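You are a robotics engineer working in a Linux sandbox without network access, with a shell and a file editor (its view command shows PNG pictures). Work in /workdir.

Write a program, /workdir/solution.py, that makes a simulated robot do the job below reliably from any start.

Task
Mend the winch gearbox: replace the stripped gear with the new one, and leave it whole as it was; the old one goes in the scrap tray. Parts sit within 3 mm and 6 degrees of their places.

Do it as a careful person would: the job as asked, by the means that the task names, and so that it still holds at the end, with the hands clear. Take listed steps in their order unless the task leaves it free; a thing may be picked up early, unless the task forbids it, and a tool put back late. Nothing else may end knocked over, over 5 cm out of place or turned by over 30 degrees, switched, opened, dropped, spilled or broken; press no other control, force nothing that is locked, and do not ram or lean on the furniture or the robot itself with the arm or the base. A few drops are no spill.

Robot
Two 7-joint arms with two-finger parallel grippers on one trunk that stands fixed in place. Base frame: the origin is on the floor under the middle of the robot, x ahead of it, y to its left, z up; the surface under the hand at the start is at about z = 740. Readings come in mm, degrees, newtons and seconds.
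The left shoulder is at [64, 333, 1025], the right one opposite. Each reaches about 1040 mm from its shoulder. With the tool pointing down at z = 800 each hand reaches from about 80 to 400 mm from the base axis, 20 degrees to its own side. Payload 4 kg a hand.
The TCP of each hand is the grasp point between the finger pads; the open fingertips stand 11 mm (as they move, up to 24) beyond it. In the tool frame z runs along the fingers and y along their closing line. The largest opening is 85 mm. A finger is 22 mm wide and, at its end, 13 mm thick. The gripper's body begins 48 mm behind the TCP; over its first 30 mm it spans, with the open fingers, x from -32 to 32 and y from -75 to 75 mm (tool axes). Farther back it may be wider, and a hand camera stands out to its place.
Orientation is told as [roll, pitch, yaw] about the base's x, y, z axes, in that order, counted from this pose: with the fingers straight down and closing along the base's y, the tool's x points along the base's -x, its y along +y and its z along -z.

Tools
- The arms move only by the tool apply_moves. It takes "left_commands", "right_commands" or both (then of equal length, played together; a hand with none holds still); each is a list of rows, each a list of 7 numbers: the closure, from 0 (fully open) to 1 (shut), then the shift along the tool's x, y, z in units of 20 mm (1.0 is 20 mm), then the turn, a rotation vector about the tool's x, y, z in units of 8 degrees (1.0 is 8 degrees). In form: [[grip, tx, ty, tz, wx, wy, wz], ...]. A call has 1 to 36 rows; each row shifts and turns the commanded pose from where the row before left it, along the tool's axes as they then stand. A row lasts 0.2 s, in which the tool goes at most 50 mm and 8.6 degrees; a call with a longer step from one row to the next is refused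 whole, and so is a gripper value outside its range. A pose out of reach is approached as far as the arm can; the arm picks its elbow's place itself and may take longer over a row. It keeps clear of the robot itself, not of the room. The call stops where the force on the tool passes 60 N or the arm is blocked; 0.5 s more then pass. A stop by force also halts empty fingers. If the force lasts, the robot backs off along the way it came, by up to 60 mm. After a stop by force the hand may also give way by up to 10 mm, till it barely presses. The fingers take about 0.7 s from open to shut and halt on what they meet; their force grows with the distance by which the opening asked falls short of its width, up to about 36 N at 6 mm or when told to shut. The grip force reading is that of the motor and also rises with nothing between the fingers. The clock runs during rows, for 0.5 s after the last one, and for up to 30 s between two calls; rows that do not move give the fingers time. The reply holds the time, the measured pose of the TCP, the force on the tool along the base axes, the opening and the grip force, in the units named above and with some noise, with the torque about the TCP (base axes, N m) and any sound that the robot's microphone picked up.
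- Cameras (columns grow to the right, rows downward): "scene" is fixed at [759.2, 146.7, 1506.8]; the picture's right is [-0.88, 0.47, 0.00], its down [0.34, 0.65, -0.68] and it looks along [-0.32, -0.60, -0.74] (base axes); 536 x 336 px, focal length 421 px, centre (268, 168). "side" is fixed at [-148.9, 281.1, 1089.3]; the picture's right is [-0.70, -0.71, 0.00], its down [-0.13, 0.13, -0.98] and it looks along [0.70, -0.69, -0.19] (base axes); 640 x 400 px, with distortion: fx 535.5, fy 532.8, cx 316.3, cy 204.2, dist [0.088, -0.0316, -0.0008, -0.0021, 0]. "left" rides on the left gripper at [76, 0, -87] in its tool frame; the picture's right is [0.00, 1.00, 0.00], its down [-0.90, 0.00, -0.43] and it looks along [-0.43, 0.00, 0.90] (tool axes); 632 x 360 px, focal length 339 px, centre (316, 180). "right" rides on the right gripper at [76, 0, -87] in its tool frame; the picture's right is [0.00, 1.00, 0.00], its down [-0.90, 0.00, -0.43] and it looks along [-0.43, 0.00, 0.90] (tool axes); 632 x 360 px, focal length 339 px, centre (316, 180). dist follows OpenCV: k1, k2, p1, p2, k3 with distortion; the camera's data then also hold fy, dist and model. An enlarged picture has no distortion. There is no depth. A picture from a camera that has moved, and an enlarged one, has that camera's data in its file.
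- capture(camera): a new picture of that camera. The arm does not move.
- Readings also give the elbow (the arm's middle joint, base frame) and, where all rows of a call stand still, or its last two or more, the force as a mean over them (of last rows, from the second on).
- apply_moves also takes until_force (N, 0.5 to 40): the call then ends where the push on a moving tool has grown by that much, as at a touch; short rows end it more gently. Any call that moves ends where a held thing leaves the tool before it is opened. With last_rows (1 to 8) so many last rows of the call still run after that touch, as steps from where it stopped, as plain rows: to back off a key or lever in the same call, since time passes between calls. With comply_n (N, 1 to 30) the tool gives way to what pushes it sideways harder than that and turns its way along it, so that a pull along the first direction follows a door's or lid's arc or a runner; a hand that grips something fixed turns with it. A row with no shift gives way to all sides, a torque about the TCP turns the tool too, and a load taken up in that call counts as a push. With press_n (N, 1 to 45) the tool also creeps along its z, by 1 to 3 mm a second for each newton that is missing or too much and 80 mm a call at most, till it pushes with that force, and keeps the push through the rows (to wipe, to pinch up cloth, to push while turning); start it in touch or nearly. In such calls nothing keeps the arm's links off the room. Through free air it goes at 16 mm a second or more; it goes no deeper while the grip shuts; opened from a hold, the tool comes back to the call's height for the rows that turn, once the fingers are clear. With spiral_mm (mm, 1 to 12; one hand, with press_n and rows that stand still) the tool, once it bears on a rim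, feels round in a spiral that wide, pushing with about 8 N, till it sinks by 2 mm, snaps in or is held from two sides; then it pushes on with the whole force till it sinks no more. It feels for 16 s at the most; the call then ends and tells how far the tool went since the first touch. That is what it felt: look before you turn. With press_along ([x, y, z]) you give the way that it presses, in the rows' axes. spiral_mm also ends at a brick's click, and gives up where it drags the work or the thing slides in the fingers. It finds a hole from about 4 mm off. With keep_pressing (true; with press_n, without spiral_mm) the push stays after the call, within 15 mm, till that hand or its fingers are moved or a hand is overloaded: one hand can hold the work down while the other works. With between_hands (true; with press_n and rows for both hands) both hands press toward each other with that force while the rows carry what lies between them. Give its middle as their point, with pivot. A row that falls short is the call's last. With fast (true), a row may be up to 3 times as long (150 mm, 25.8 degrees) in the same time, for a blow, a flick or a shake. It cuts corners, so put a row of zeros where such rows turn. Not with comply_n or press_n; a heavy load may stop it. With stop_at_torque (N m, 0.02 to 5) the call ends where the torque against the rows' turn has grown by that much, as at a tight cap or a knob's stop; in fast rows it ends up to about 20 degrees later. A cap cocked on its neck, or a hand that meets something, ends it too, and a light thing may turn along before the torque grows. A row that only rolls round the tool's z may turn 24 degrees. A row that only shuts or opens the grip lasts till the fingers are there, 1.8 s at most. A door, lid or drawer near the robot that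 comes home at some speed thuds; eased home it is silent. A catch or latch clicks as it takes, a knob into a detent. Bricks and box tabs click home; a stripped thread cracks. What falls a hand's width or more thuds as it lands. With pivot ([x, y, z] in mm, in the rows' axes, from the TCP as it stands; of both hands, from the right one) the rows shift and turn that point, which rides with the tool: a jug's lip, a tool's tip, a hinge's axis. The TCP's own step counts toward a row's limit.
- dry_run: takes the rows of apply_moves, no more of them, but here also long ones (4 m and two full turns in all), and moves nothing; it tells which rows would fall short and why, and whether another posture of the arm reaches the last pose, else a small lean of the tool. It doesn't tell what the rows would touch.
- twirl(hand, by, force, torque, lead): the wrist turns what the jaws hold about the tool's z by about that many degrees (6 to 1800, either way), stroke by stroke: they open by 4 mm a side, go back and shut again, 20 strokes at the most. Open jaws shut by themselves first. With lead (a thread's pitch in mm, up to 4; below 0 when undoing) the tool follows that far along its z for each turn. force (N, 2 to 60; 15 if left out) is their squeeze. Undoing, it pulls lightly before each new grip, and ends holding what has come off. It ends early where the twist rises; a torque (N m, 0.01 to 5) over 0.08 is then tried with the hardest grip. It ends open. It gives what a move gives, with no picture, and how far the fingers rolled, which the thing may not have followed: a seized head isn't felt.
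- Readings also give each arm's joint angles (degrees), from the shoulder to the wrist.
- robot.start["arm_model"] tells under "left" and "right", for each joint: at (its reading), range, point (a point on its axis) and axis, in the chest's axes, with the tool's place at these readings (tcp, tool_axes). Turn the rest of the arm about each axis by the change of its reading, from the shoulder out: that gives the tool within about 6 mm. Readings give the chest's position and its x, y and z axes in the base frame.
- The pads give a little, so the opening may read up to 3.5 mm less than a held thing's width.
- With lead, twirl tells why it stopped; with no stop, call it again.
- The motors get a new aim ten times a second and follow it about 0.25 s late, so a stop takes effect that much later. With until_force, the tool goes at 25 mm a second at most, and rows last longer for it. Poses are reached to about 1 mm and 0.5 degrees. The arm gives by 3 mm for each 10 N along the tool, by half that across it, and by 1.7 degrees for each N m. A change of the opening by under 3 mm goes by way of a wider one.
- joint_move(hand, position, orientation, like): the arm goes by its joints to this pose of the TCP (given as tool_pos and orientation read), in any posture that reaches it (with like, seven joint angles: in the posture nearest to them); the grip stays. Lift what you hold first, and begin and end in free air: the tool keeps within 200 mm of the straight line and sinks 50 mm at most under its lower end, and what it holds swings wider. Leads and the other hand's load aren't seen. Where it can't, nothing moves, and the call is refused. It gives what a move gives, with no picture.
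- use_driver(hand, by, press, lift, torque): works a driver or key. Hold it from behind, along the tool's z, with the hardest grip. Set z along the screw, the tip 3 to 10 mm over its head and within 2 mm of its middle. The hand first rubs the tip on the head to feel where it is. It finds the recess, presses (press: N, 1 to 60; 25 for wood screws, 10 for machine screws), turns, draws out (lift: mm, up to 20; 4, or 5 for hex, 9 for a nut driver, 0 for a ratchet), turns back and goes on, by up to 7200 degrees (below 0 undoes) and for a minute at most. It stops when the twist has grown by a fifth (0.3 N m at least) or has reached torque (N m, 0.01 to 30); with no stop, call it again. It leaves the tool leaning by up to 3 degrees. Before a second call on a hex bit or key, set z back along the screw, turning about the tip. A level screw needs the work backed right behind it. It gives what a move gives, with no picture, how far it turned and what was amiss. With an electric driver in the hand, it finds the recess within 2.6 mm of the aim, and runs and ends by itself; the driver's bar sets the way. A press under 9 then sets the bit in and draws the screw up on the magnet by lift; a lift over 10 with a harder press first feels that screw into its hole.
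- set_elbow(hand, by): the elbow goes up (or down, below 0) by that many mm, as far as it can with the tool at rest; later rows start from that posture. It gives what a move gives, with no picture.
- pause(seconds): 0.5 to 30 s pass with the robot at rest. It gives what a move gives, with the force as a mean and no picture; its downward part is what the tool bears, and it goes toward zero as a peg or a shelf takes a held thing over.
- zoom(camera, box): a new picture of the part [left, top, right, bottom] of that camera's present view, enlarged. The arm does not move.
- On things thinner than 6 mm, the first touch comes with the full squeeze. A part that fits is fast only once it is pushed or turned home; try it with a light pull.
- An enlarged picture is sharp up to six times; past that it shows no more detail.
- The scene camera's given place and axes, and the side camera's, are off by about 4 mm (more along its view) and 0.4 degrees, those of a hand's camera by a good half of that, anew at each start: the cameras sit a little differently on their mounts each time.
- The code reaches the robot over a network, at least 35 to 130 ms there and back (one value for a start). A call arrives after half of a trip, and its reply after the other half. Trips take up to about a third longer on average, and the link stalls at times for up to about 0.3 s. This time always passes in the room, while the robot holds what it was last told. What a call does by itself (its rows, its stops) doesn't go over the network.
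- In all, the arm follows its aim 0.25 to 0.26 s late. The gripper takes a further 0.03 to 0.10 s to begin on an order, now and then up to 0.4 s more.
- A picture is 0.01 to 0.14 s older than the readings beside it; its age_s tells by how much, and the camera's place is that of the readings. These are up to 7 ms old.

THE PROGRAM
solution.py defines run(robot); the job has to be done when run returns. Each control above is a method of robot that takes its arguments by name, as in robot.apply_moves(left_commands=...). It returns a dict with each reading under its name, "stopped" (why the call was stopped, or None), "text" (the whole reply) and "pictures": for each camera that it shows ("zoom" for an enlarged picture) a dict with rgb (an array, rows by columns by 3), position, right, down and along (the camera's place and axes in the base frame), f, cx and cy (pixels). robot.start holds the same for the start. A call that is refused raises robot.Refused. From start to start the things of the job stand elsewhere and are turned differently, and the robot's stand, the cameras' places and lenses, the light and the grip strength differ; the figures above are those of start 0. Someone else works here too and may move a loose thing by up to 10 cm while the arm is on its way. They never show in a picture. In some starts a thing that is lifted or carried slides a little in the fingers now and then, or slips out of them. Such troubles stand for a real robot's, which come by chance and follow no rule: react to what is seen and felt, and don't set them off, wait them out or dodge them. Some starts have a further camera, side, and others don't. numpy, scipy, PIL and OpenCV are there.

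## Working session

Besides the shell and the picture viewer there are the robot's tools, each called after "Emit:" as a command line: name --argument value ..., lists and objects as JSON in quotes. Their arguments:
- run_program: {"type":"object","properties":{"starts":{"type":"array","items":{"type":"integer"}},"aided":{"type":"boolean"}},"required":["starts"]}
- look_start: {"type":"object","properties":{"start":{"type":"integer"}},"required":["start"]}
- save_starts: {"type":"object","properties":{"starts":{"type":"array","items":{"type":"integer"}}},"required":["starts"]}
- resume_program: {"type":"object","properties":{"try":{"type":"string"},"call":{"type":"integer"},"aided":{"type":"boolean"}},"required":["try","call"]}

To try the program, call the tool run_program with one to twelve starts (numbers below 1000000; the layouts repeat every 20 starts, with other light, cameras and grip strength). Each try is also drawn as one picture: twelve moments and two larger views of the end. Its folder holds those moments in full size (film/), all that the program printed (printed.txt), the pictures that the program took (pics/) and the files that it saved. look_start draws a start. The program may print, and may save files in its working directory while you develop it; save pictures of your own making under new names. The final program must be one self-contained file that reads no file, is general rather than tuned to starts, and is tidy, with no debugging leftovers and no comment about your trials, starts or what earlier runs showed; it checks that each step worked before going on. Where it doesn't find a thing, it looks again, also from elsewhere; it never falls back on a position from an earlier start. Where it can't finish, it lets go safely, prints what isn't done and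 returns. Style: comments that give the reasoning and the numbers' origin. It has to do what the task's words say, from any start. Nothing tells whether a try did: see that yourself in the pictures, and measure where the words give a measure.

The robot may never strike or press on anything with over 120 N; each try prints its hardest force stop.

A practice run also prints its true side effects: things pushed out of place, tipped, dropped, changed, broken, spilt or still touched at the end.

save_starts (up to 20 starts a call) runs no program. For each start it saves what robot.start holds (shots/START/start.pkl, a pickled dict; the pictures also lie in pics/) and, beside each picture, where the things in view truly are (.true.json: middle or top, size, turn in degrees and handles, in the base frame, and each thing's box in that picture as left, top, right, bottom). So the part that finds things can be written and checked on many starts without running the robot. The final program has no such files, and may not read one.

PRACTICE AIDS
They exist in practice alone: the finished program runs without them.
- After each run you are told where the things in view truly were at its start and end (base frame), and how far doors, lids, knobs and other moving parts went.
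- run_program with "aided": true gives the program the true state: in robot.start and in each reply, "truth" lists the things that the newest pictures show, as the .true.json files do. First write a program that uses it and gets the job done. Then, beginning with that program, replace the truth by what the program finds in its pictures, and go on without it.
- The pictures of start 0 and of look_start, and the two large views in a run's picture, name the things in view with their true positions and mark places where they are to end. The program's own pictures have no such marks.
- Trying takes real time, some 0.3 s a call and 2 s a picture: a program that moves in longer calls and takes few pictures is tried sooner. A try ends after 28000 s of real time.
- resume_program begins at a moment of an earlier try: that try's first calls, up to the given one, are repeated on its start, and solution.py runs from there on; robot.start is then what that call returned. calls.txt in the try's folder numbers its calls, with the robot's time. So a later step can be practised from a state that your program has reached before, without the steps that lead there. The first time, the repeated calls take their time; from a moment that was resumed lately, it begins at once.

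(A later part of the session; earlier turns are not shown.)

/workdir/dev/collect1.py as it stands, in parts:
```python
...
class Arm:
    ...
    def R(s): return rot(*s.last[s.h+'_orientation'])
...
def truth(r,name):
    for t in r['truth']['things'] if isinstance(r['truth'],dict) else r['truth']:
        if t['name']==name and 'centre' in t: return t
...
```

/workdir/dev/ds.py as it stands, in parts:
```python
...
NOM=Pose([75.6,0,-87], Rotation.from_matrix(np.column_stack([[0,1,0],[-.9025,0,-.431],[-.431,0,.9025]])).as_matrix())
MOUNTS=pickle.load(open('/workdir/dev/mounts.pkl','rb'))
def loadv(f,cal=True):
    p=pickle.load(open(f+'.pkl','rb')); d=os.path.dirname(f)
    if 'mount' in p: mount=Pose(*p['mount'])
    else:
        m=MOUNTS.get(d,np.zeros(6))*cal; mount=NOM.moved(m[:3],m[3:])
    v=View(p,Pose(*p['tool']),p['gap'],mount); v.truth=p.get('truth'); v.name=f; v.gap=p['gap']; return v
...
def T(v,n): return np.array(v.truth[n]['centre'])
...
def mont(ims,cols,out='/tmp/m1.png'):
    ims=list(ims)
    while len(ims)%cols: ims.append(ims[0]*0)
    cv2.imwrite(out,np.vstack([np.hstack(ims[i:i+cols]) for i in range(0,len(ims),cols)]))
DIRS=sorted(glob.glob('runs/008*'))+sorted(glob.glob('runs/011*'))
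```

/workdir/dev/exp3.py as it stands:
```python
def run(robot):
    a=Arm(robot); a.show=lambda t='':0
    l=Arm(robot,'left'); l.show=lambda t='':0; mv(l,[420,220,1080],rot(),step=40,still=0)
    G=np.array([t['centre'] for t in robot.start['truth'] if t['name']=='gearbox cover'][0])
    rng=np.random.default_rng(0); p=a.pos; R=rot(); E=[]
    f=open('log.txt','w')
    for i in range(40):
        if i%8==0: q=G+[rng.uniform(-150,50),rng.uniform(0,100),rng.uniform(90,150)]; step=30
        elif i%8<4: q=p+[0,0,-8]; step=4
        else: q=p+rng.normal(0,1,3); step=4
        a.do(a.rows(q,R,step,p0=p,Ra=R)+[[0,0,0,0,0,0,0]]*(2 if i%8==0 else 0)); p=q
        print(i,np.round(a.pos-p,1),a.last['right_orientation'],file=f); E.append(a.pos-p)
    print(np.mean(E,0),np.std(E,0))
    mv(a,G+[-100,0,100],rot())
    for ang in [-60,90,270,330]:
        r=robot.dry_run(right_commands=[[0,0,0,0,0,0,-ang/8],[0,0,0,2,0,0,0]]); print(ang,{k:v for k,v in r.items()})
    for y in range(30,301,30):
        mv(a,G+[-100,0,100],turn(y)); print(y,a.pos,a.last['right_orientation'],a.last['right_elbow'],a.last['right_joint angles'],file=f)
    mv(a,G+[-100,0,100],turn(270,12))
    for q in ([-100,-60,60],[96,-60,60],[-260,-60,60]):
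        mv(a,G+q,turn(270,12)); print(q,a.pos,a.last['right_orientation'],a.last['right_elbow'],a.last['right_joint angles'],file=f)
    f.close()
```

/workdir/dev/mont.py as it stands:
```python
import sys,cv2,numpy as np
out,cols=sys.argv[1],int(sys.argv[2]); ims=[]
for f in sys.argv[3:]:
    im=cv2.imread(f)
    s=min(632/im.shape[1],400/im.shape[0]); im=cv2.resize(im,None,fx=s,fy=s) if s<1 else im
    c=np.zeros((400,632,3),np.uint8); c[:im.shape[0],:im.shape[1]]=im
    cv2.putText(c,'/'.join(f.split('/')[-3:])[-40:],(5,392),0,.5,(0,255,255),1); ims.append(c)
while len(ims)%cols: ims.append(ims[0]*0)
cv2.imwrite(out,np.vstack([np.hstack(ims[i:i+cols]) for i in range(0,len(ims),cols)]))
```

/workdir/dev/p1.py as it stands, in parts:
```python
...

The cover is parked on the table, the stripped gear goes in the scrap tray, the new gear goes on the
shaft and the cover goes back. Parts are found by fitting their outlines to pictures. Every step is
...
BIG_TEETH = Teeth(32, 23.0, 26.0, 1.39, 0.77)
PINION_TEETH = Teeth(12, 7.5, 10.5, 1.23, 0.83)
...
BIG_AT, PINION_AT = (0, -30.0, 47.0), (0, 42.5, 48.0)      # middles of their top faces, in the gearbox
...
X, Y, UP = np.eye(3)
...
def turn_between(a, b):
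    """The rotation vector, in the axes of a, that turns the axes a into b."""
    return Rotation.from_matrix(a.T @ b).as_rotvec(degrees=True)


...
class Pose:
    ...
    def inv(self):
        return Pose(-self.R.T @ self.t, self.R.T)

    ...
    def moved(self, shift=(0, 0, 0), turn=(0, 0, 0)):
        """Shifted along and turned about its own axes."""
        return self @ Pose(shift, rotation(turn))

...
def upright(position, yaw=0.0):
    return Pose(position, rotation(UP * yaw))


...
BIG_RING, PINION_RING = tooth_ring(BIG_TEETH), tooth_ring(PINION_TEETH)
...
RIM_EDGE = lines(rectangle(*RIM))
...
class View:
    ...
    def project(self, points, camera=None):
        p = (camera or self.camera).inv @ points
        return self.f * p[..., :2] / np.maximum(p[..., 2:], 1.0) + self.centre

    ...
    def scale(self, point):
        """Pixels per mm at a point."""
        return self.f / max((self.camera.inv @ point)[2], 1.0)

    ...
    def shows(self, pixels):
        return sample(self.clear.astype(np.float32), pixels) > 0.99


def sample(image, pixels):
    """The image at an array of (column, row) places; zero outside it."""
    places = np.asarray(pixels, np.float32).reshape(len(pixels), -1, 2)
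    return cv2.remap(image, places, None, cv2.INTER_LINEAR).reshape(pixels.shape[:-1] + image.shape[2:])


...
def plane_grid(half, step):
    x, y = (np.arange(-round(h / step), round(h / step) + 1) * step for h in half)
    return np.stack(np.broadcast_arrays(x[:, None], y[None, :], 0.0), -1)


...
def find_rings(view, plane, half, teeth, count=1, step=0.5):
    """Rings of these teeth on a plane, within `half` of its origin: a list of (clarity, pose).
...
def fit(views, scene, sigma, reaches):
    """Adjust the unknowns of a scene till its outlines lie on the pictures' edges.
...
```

View /tmp/m1.png

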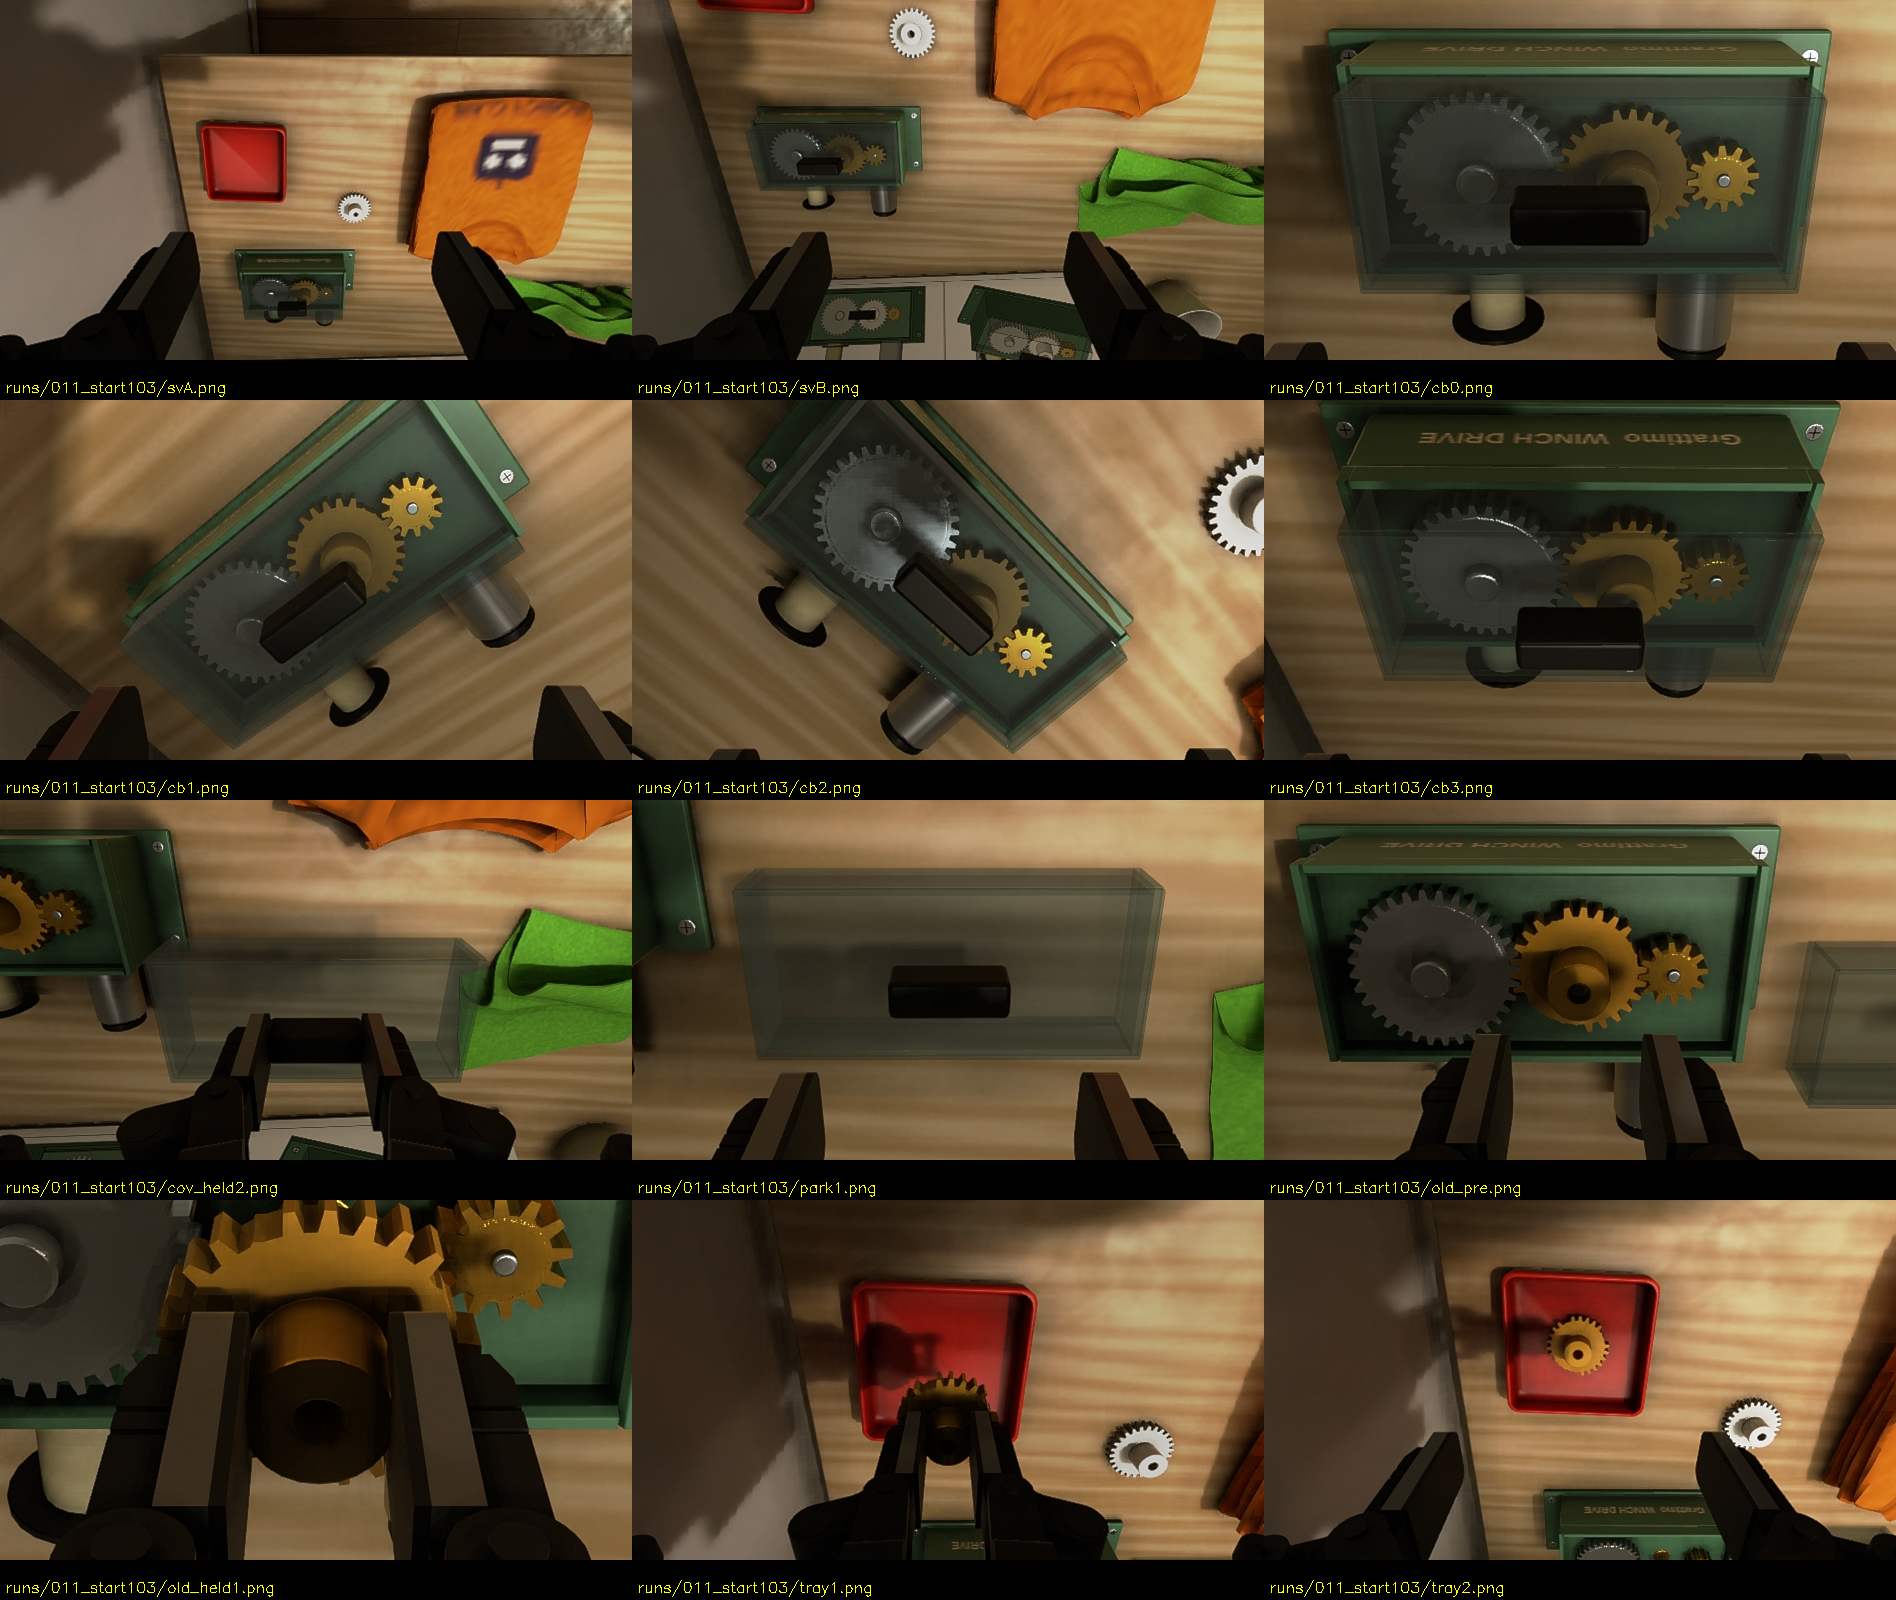

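View /tmp/m2.png

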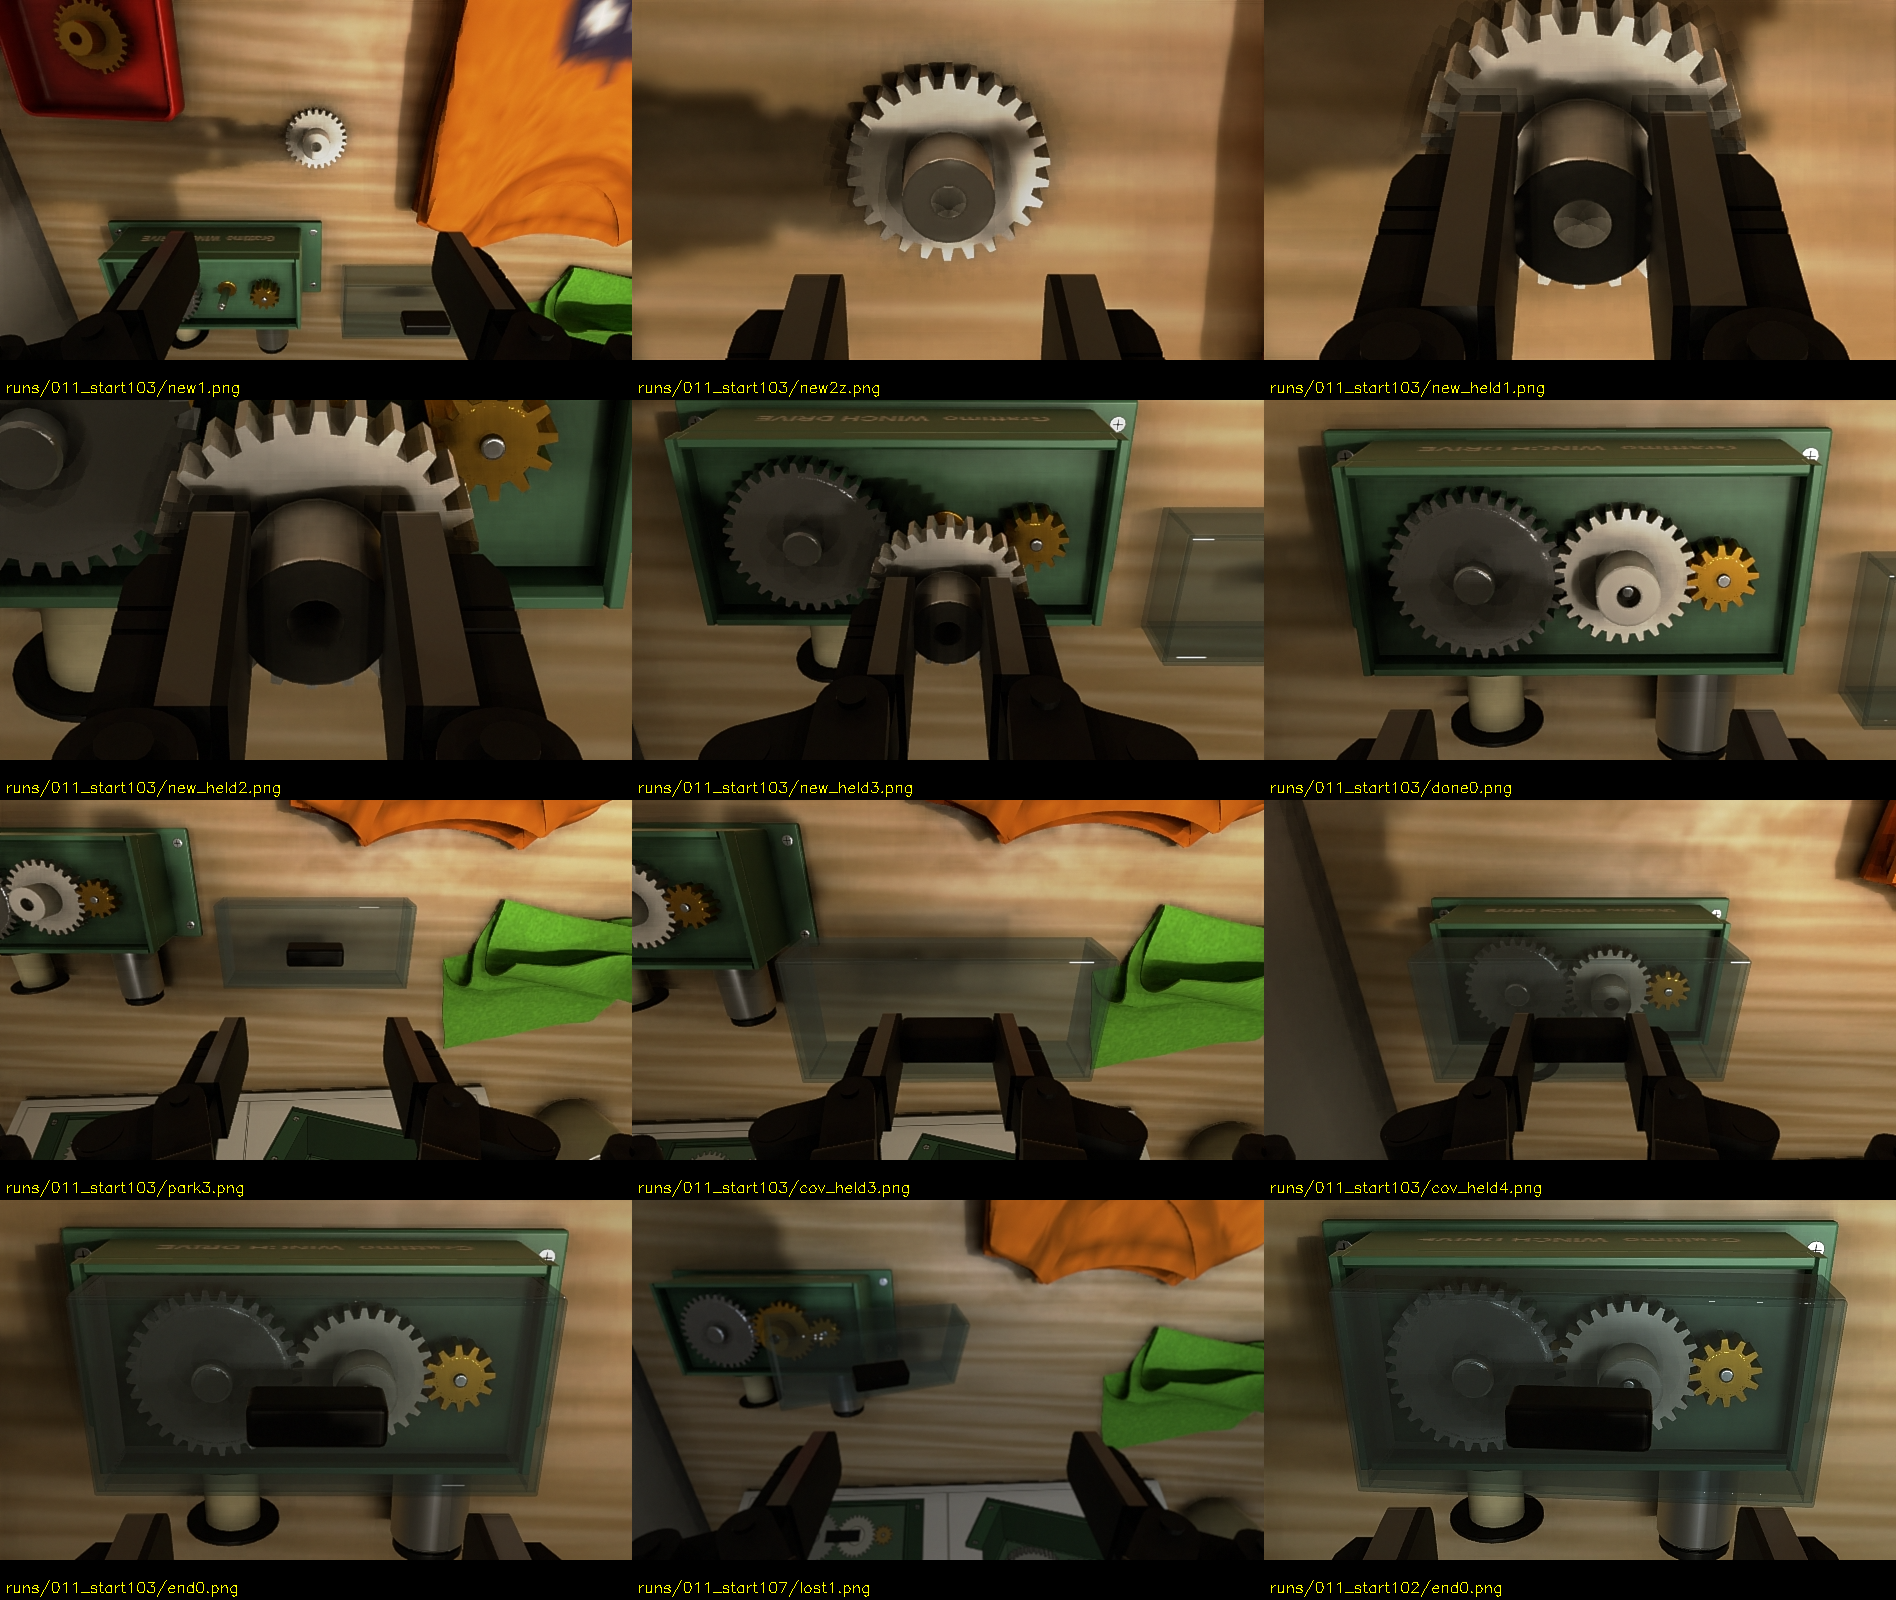

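```bash
cd /workdir && cat > dev/t_cal.py <<'EOF'
from ds import *
def box_from(view, guess, half):
    (c1,big),=find_rings(view, upright(guess@BIG_AT), half, BIG_TEETH)
    (c2,pin),=find_rings(view, upright(big.t+guess.R@np.subtract(PINION_AT,BIG_AT)), (12,8), PINION_TEETH)
    return c1,c2,big,pin
def calibrate(views,mount,zs=2):
    rings=[]
    G=T(views[0],'gearbox cover')*[1,1,0]+[3,-4,740]
    for v in views: rings.append(box_from(v,upright(G),15))
    ph=[np.angle(sum(r[k]*np.exp(1j*np.radians(r[2+k].yaw*t.count)) for r in rings),deg=True)/t.count for k,t in enumerate((BIG_TEETH,PINION_TEETH))]
    big=np.median([r[2].t for r in rings],0); pin=np.median([r[3].t for r in rings],0)
    yaw=np.degrees(np.arctan2(-(pin-big)[0],(pin-big)[1]))
    box0=upright(big,yaw).moved(-np.array(BIG_AT))
    # ring centres first
    from scipy.optimize import least_squares
    seen=[[v.project(r[2].t),v.project(r[3].t)] for v,r in zip(views,rings)]
    sigma=np.array([2,2,3,.3,.3,.3, 10,10,zs,5])
    def unpack(x): return mount.moved(x[:3],x[3:6]), box0.moved(x[6:9],UP*x[9])
    def res(x):
        m,b=unpack(x)
        return np.r_[np.ravel([(v.project(b@[BIG_AT,PINION_AT],v.tool@m)-s)/v.scale(b.t)/0.3 for v,s in zip(views,seen)]),x/sigma]
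    x0=least_squares(res,np.zeros(10),loss='soft_l1').x
    m1,b1=unpack(x0)
    def scene(x,v):
        b=b1.moved(x[6:9],UP*x[9])
        return v.tool@m1.moved(x[:3],x[3:6]),[(lambda e:BIG_RING,upright(b@BIG_AT,ph[0]+x[10])),(lambda e:PINION_RING,upright(b@PINION_AT,ph[1]+x[11])),(lambda e:RIM_EDGE,b)]
    x,sup=fit(views,scene,[2,2,3,.3,.3,.3,3,3,zs,2,2,4],[1,.8,.6,.5])
    return (m1,b1),(m1.moved(x[:3],x[3:6]),b1.moved(x[6:9],UP*x[9])),sup,[round(r[0],2) for r in rings],[round(r[1],2) for r in rings]
np.set_printoptions(precision=2,suppress=True,linewidth=200)
for zs in (0.2,3):
  E=[]
  for d in DIRS:
    vs=[loadv(f'{d}/cb{k}',False) for k in range(4)]
    t=time.time(); (m1,b1),(m,b),sup,c1,c2=calibrate(vs,NOM,zs)
    S=T(vs[0],'stripped gear')
    e=b@[0,14,50]-S; E.append(e)
    ref=MOUNTS.get(d,np.zeros(6))
    print(d[5:],'%.1fs'%(time.time()-t),'e1',b1@[0,14,50]-S,'e',e,'yaw %.2f'%b.yaw,'sup %.2f'%sup,(NOM.inv@m).t,turn_between(NOM.R,m.R),ref[:3])
  print(np.mean(E,0),np.std(E,0))
print(vs[0].truth['stripped gear'],vs[0].truth['gearbox cover'])
EOF
OMP_NUM_THREADS=1 PYTHONPATH=dev python dev/t_cal.py
```

```text
Traceback (most recent call last):
  File "/workdir/dev/t_cal.py", line 1, in <module>
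    from ds import *
  File "/workdir/dev/ds.py", line 3, in <module>
    from p1 import *
  File "/workdir/dev/p1.py", line 10, in <module>
    import cv2
ModuleNotFoundError: No module named 'cv2'
```

```bash
cd /workdir && echo $PYTHONPATH; OMP_NUM_THREADS=1 python dev/t_cal.py
```

```text
008_start0 0.8s e1 [-0.03 -0.55  0.01] e [ 0.05 -0.56 -0.03] yaw 0.21 sup 0.71 [-2.66  0.38  4.64] [ 0.21  0.06 -0.07] [-2.17  0.48  4.58]
008_start1 0.5s e1 [ 0.53 -0.27 -0.06] e [ 0.37 -0.32 -0.2 ] yaw -0.17 sup 0.72 [ 1.44  2.49 -2.7 ] [ 0.13 -0.23  0.13] [ 1.22  2.7  -2.91]
008_start14 0.5s e1 [ 0.45 -0.26  0.02] e [ 0.33 -0.21 -0.03] yaw 0.14 sup 0.71 [0.61 1.17 0.46] [-0.01  0.29 -0.02] [0.61 1.35 0.3 ]
011_start102 0.5s e1 [ 0.03 -0.1  -0.02] e [ 0.1  -0.14 -0.14] yaw -0.06 sup 0.78 [0.64 1.19 2.51] [-0.02  0.01  0.08] [-0.15  1.03  2.38]
011_start103 0.5s e1 [ 0.21 -0.07 -0.09] e [ 0.3  -0.08 -0.36] yaw -0.23 sup 0.70 [-0.08  1.09 -0.46] [0.37 0.1  0.23] [-0.01  1.13 -0.85]
011_start104 0.5s e1 [ 0.32 -0.03  0.02] e [ 0.08 -0.1  -0.  ] yaw 0.36 sup 0.73 [-1.14  0.03 -1.14] [ 0.07  0.14 -0.28] [-0.53 -0.43 -1.14]
011_start105 0.5s e1 [ 0.07 -0.39  0.06] e [-0.02 -0.41  0.26] yaw -0.08 sup 0.70 [ 0.39 -1.52 -1.93] [ 0.15 -0.03  0.16] [ 0.18 -1.37 -1.73]
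011_start106 0.5s e1 [-0.5  -0.53 -0.  ] e [-0.18 -0.58 -0.19] yaw 0.13 sup 0.70 [-0.61 -1.35  3.66] [ 0.46 -0.11 -0.21] [-0.05 -1.72  3.66]
011_start107 0.5s e1 [ 0.12 -0.32  0.  ] e [ 0.   -0.47 -0.17] yaw 0.31 sup 0.67 [-2.1   0.04 -4.47] [ 0.15 -0.1  -0.27] [-2.07  0.09 -4.67]
011_start108 0.5s e1 [0.39 0.24 0.01] e [ 0.39 -0.03 -0.02] yaw -0.33 sup 0.69 [-0.65 -0.01 -1.39] [-0.   -0.13  0.28] [-0.36 -0.43 -1.35]
011_start109 0.5s e1 [ 0.25 -0.4  -0.03] e [ 0.26 -0.3  -0.07] yaw -0.08 sup 0.77 [-1.13  0.51 -0.68] [ 0.   -0.11  0.13] [-0.79  0.99 -0.61]
011_start110 0.5s e1 [ 0.26 -0.33 -0.  ] e [ 0.26 -0.31 -0.06] yaw -0.21 sup 0.70 [0.85 1.32 2.08] [ 0.02 -0.44  0.24] [-0.08  1.06  1.95]
011_start111 0.5s e1 [ 0.29 -0.46 -0.03] e [ 0.28 -0.26 -0.25] yaw -0.04 sup 0.73 [ 0.96  1.47 -1.48] [0.08 0.18 0.05] [ 0.96  1.73 -1.59]
011_start112 0.5s e1 [ 0.23 -0.21  0.  ] e [ 0.01 -0.12 -0.01] yaw 0.64 sup 0.67 [ 0.59 -0.94  0.08] [ 0.2   0.3  -0.55] [ 1.68 -0.3   0.16]
011_start113 0.5s e1 [ 0.2 -0.1  0. ] e [ 0.22 -0.29 -0.08] yaw -0.14 sup 0.73 [ 0.81  0.52 -2.09] [ 0.1  -0.15  0.07] [-0.02  0.48 -2.23]
[ 0.16 -0.28 -0.09] [0.16 0.16 0.14]
008_start0 0.5s e1 [-0.03 -0.55  0.13] e [ 0.05 -0.56 -0.08] yaw 0.21 sup 0.71 [-2.66  0.31  4.68] [ 0.19  0.07 -0.07] [-2.17  0.48  4.58]
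008_start1 0.5s e1 [ 0.53 -0.27 -0.63] e [ 0.35 -0.31 -0.45] yaw -0.14 sup 0.72 [ 1.42  2.02 -2.51] [ 0.04 -0.22  0.1 ] [ 1.22  2.7  -2.91]
008_start14 0.6s e1 [ 0.45 -0.26  0.22] e [ 0.32 -0.21 -0.1 ] yaw 0.14 sup 0.71 [0.6  1.09 0.51] [-0.02  0.29 -0.02] [0.61 1.35 0.3 ]
011_start102 0.5s e1 [ 0.02 -0.1  -0.23] e [ 0.09 -0.14 -0.27] yaw -0.05 sup 0.78 [0.62 0.97 2.61] [-0.06  0.02  0.07] [-0.15  1.03  2.38]
011_start103 0.5s e1 [ 0.21 -0.07 -1.18] e [ 0.25 -0.07 -0.87] yaw -0.15 sup 0.71 [-0.18  0.16 -0.07] [0.2  0.14 0.17] [-0.01  1.13 -0.85]
011_start104 0.5s e1 [ 0.33 -0.03  0.35] e [ 0.07 -0.1  -0.06] yaw 0.36 sup 0.73 [-1.14 -0.07 -1.11] [ 0.05  0.14 -0.28] [-0.53 -0.43 -1.14]
011_start105 0.5s e1 [ 0.09 -0.36  0.92] e [ 0.01 -0.43  0.63] yaw -0.08 sup 0.71 [ 0.44 -0.78 -2.23] [ 0.29 -0.05  0.14] [ 0.18 -1.37 -1.73]
011_start106 0.5s e1 [-0.5  -0.53 -0.06] e [-0.2  -0.56 -0.47] yaw 0.15 sup 0.70 [-0.65 -1.83  3.87] [ 0.38 -0.1  -0.21] [-0.05 -1.72  3.66]
011_start107 0.6s e1 [ 0.12 -0.32  0.01] e [-0.01 -0.46 -0.44] yaw 0.34 sup 0.68 [-2.12 -0.4  -4.27] [ 0.08 -0.09 -0.29] [-2.07  0.09 -4.67]
011_start108 0.5s e1 [0.39 0.24 0.12] e [ 0.39 -0.03 -0.08] yaw -0.33 sup 0.69 [-0.65 -0.09 -1.35] [-0.01 -0.13  0.28] [-0.36 -0.43 -1.35]
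011_start109 0.5s e1 [ 0.25 -0.4  -0.33] e [ 0.26 -0.3  -0.14] yaw -0.07 sup 0.77 [-1.13  0.37 -0.62] [-0.03 -0.11  0.12] [-0.79  0.99 -0.61]
011_start110 0.5s e1 [ 0.26 -0.33 -0.02] e [ 0.25 -0.3  -0.15] yaw -0.20 sup 0.70 [0.86 1.17 2.15] [-0.01 -0.44  0.23] [-0.08  1.06  1.95]
011_start111 0.5s e1 [ 0.29 -0.45 -0.4 ] e [ 0.25 -0.24 -0.56] yaw -0.01 sup 0.74 [ 0.91  0.98 -1.23] [-0.01  0.2   0.03] [ 0.96  1.73 -1.59]
011_start112 0.5s e1 [ 0.23 -0.21  0.  ] e [ 0.01 -0.12 -0.02] yaw 0.64 sup 0.67 [ 0.59 -0.96  0.09] [ 0.2   0.3  -0.55] [ 1.68 -0.3   0.16]
011_start113 0.5s e1 [ 0.2  -0.1   0.03] e [ 0.21 -0.28 -0.19] yaw -0.13 sup 0.73 [ 0.8   0.33 -2.  ] [ 0.06 -0.14  0.07] [-0.02  0.48 -2.23]
[ 0.15 -0.27 -0.22] [0.16 0.17 0.32]
{'name': 'stripped gear', 'centre': [688.0, -378.0, 790.0], 'size': [38.0, 38.0, 22.0], 'yaw': -90.0, 'tilt': 0, 'foot_top_z': [779.0, 801.0]} {'name': 'gearbox cover', 'centre': [688.0, -392.0, 800.0], 'size': [128.0, 58.0, 44.0], 'yaw': -90.0, 'tilt': 0, 'foot_top_z': [778.0, 822.0], 'handles': [[688.0, -392.0, 815.0]]}
```

```bash
cd /workdir && for s in 106 113; do grep -E "TRUTH|LOST" runs/011_start$s/printed.txt | cut -c1-200; done; a=runs/011_start106; b=runs/011_start113; python dev/mont.py /tmp/m1.png 3 $a/old_held1.png $a/tray1.png $a/tray2.png $a/new_held1.png $a/new_held2.png $a/done0.png $b/old_held1.png $b/new_held1.png $b/new_held2.png $b/cov_held2.png $b/cov_held4.png runs/011_start111/lost1.png
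```

```text
   TRUTH gearbox cover [538.0, -392.0, 800.0] -> [575.0, -225.0, 829.0] -90.0 0 rel [  0.    0.3 -32.9]
   TRUTH gearbox cover [575.0, -225.0, 829.0] -> [572.0, -228.0, 762.0] -90.0 0 rel [ -2.2  -1.  -99.2]
   TRUTH stripped gear [538.0, -378.0, 790.0] -> [538.0, -380.0, 818.0] -90.0 0 rel [  0.8  -0.3 -26.5]
   TRUTH stripped gear [538.0, -380.0, 818.0] -> [323.0, -419.0, 817.0] -90.0 0 rel [  0.2  -0.4 -26.4]
   TRUTH stripped gear [323.0, -419.0, 817.0] -> [321.0, -422.0, 755.0] -90.0 0 rel [  -1.8   -1.2 -125.1]
   TRUTH new gear [449.0, -473.0, 751.0] -> [448.0, -474.0, 772.0] -123.0 0 rel [  0.4  -0.5 -26.3]
   TRUTH new gear [448.0, -474.0, 772.0] -> [539.0, -377.0, 825.0] -62.0 1 rel [  0.3   0.4 -26.7]
   TRUTH new gear [539.0, -377.0, 825.0] -> [538.0, -378.0, 790.0] -65.0 0 rel [  -0.3   14.8 -107.7]
   TRUTH gearbox cover [572.0, -228.0, 762.0] -> [571.0, -227.0, 825.0] -90.0 0 rel [ -0.5   0.4 -33.7]
   TRUTH gearbox cover [571.0, -227.0, 825.0] -> [538.0, -391.0, 812.0] -90.0 0 rel [  0.1   0.1 -33.7]
   TRUTH gearbox cover [538.0, -391.0, 812.0] -> [538.0, -392.0, 800.0] -90.0 0 rel [ -0.5   0.2 -97.6]
   TRUTH gearbox cover [688.0, -392.0, 800.0] -> [723.0, -226.0, 827.0] -90.0 0 rel [  0.   -0.1 -33.6]
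   TRUTH gearbox cover [723.0, -226.0, 827.0] -> [723.0, -227.0, 762.0] -90.0 0 rel [ -0.1  -0.3 -97.5]
   TRUTH stripped gear [688.0, -378.0, 790.0] -> [689.0, -378.0, 817.0] -90.0 0 rel [  0.3   0.6 -27.7]
   TRUTH stripped gear [689.0, -378.0, 817.0] -> [547.0, -435.0, 817.0] -90.0 1 rel [ -0.3   0.  -27.2]
   TRUTH stripped gear [547.0, -435.0, 817.0] -> [546.0, -435.0, 755.0] -90.0 0 rel [   0.2    0.4 -124.2]
   TRUTH new gear [570.0, -308.0, 751.0] -> [570.0, -308.0, 771.0] 178.0 0 rel [  0.1  -0.3 -25.6]
   TRUTH new gear [570.0, -308.0, 771.0] -> [687.0, -379.0, 824.0] 169.0 0 rel [ -0.1  -0.4 -25.7]
   TRUTH new gear [687.0, -379.0, 824.0] -> [688.0, -379.0, 790.0] 167.0 0 rel [  -0.5   12.8 -107.7]
   TRUTH gearbox cover [723.0, -227.0, 762.0] -> [723.0, -226.0, 825.0] -90.0 0 rel [  0.3  -0.4 -33.4]
   TRUTH gearbox cover [723.0, -226.0, 825.0] -> [688.0, -392.0, 808.0] -90.0 0 rel [ -0.5  -0.2 -37.8]
   TRUTH gearbox cover [688.0, -392.0, 808.0] -> [688.0, -392.0, 800.0] -90.0 0 rel [  1.4  -0.1 -96.7]
```

View /tmp/m1.png

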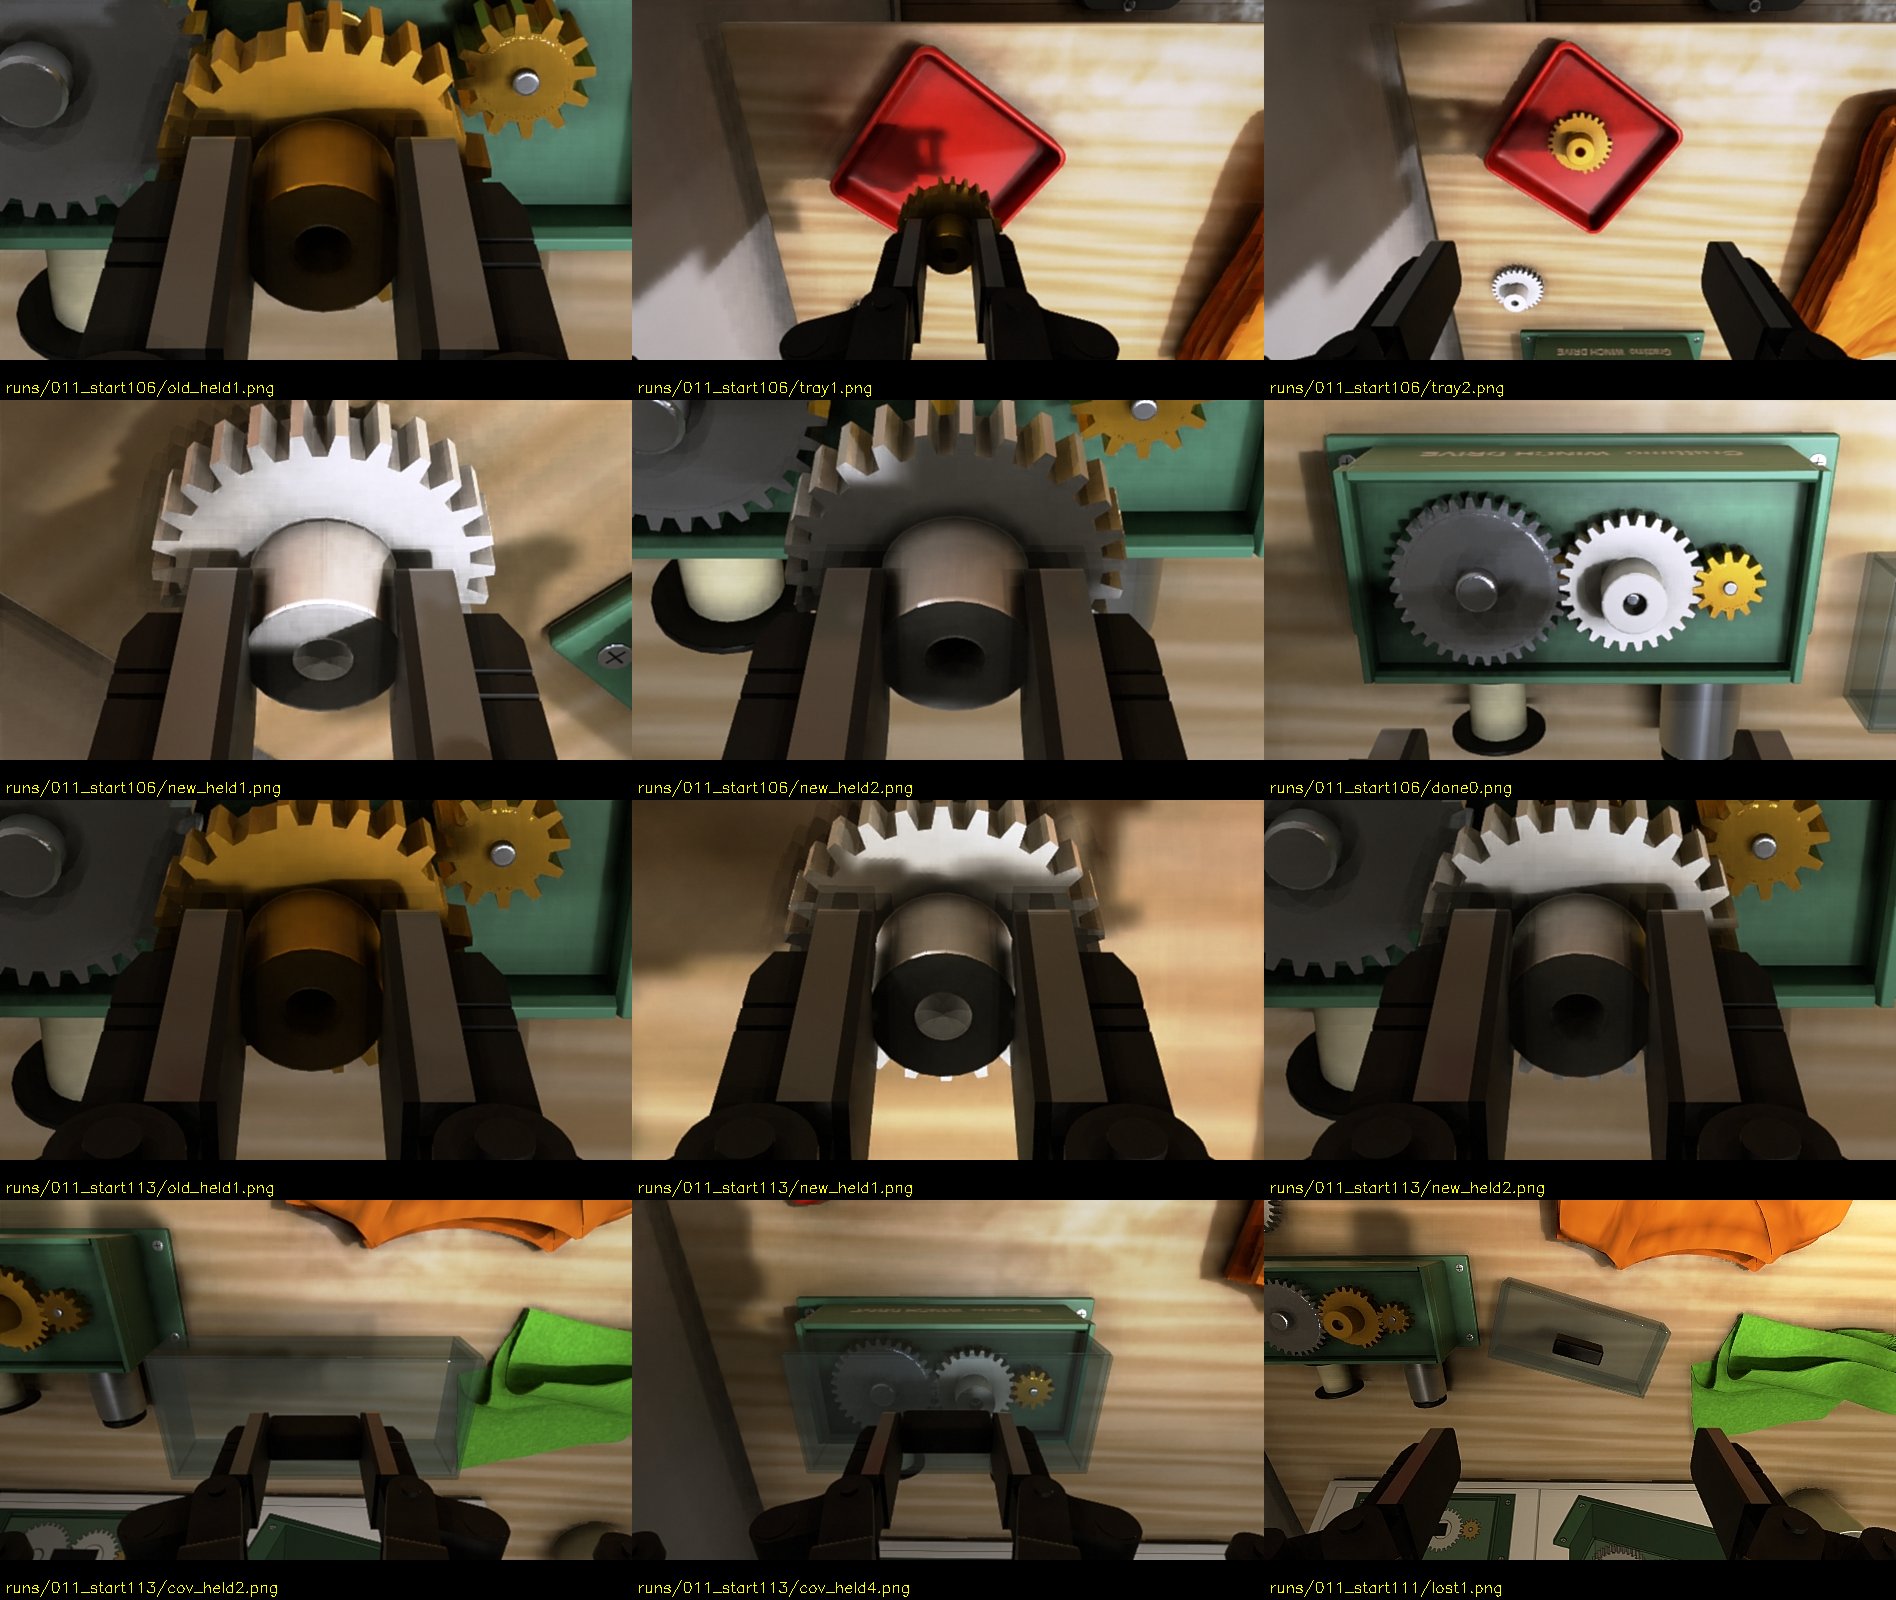

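```bash
cd /workdir && cat > dev/t_map.py <<'EOF'
from ds import *
ims=[]
for d in DIRS:
    vs=[loadv(f'{d}/{k}',False) for k in ('svA','svB')]
    G=T(vs[0],'gearbox cover')*[1,1,0]+[0,0,740]
    grid=plane_grid((300,330),2.5)+G+[-60,60,0]
    row=[]
    for v in vs:
        px=v.project(grid); rgb=sample(v.rgb,px)*v.shows(px)[...,None]
        row.append(rgb)
    im=np.hstack(row).astype(np.uint8)[:,:,::-1].copy()
    cv2.putText(im,d[5:],(5,14),0,.45,(0,255,255),1)
    ims.append(im)
mont(ims,3)
EOF
OMP_NUM_THREADS=1 python dev/t_map.py
```

```text
(no output)
```

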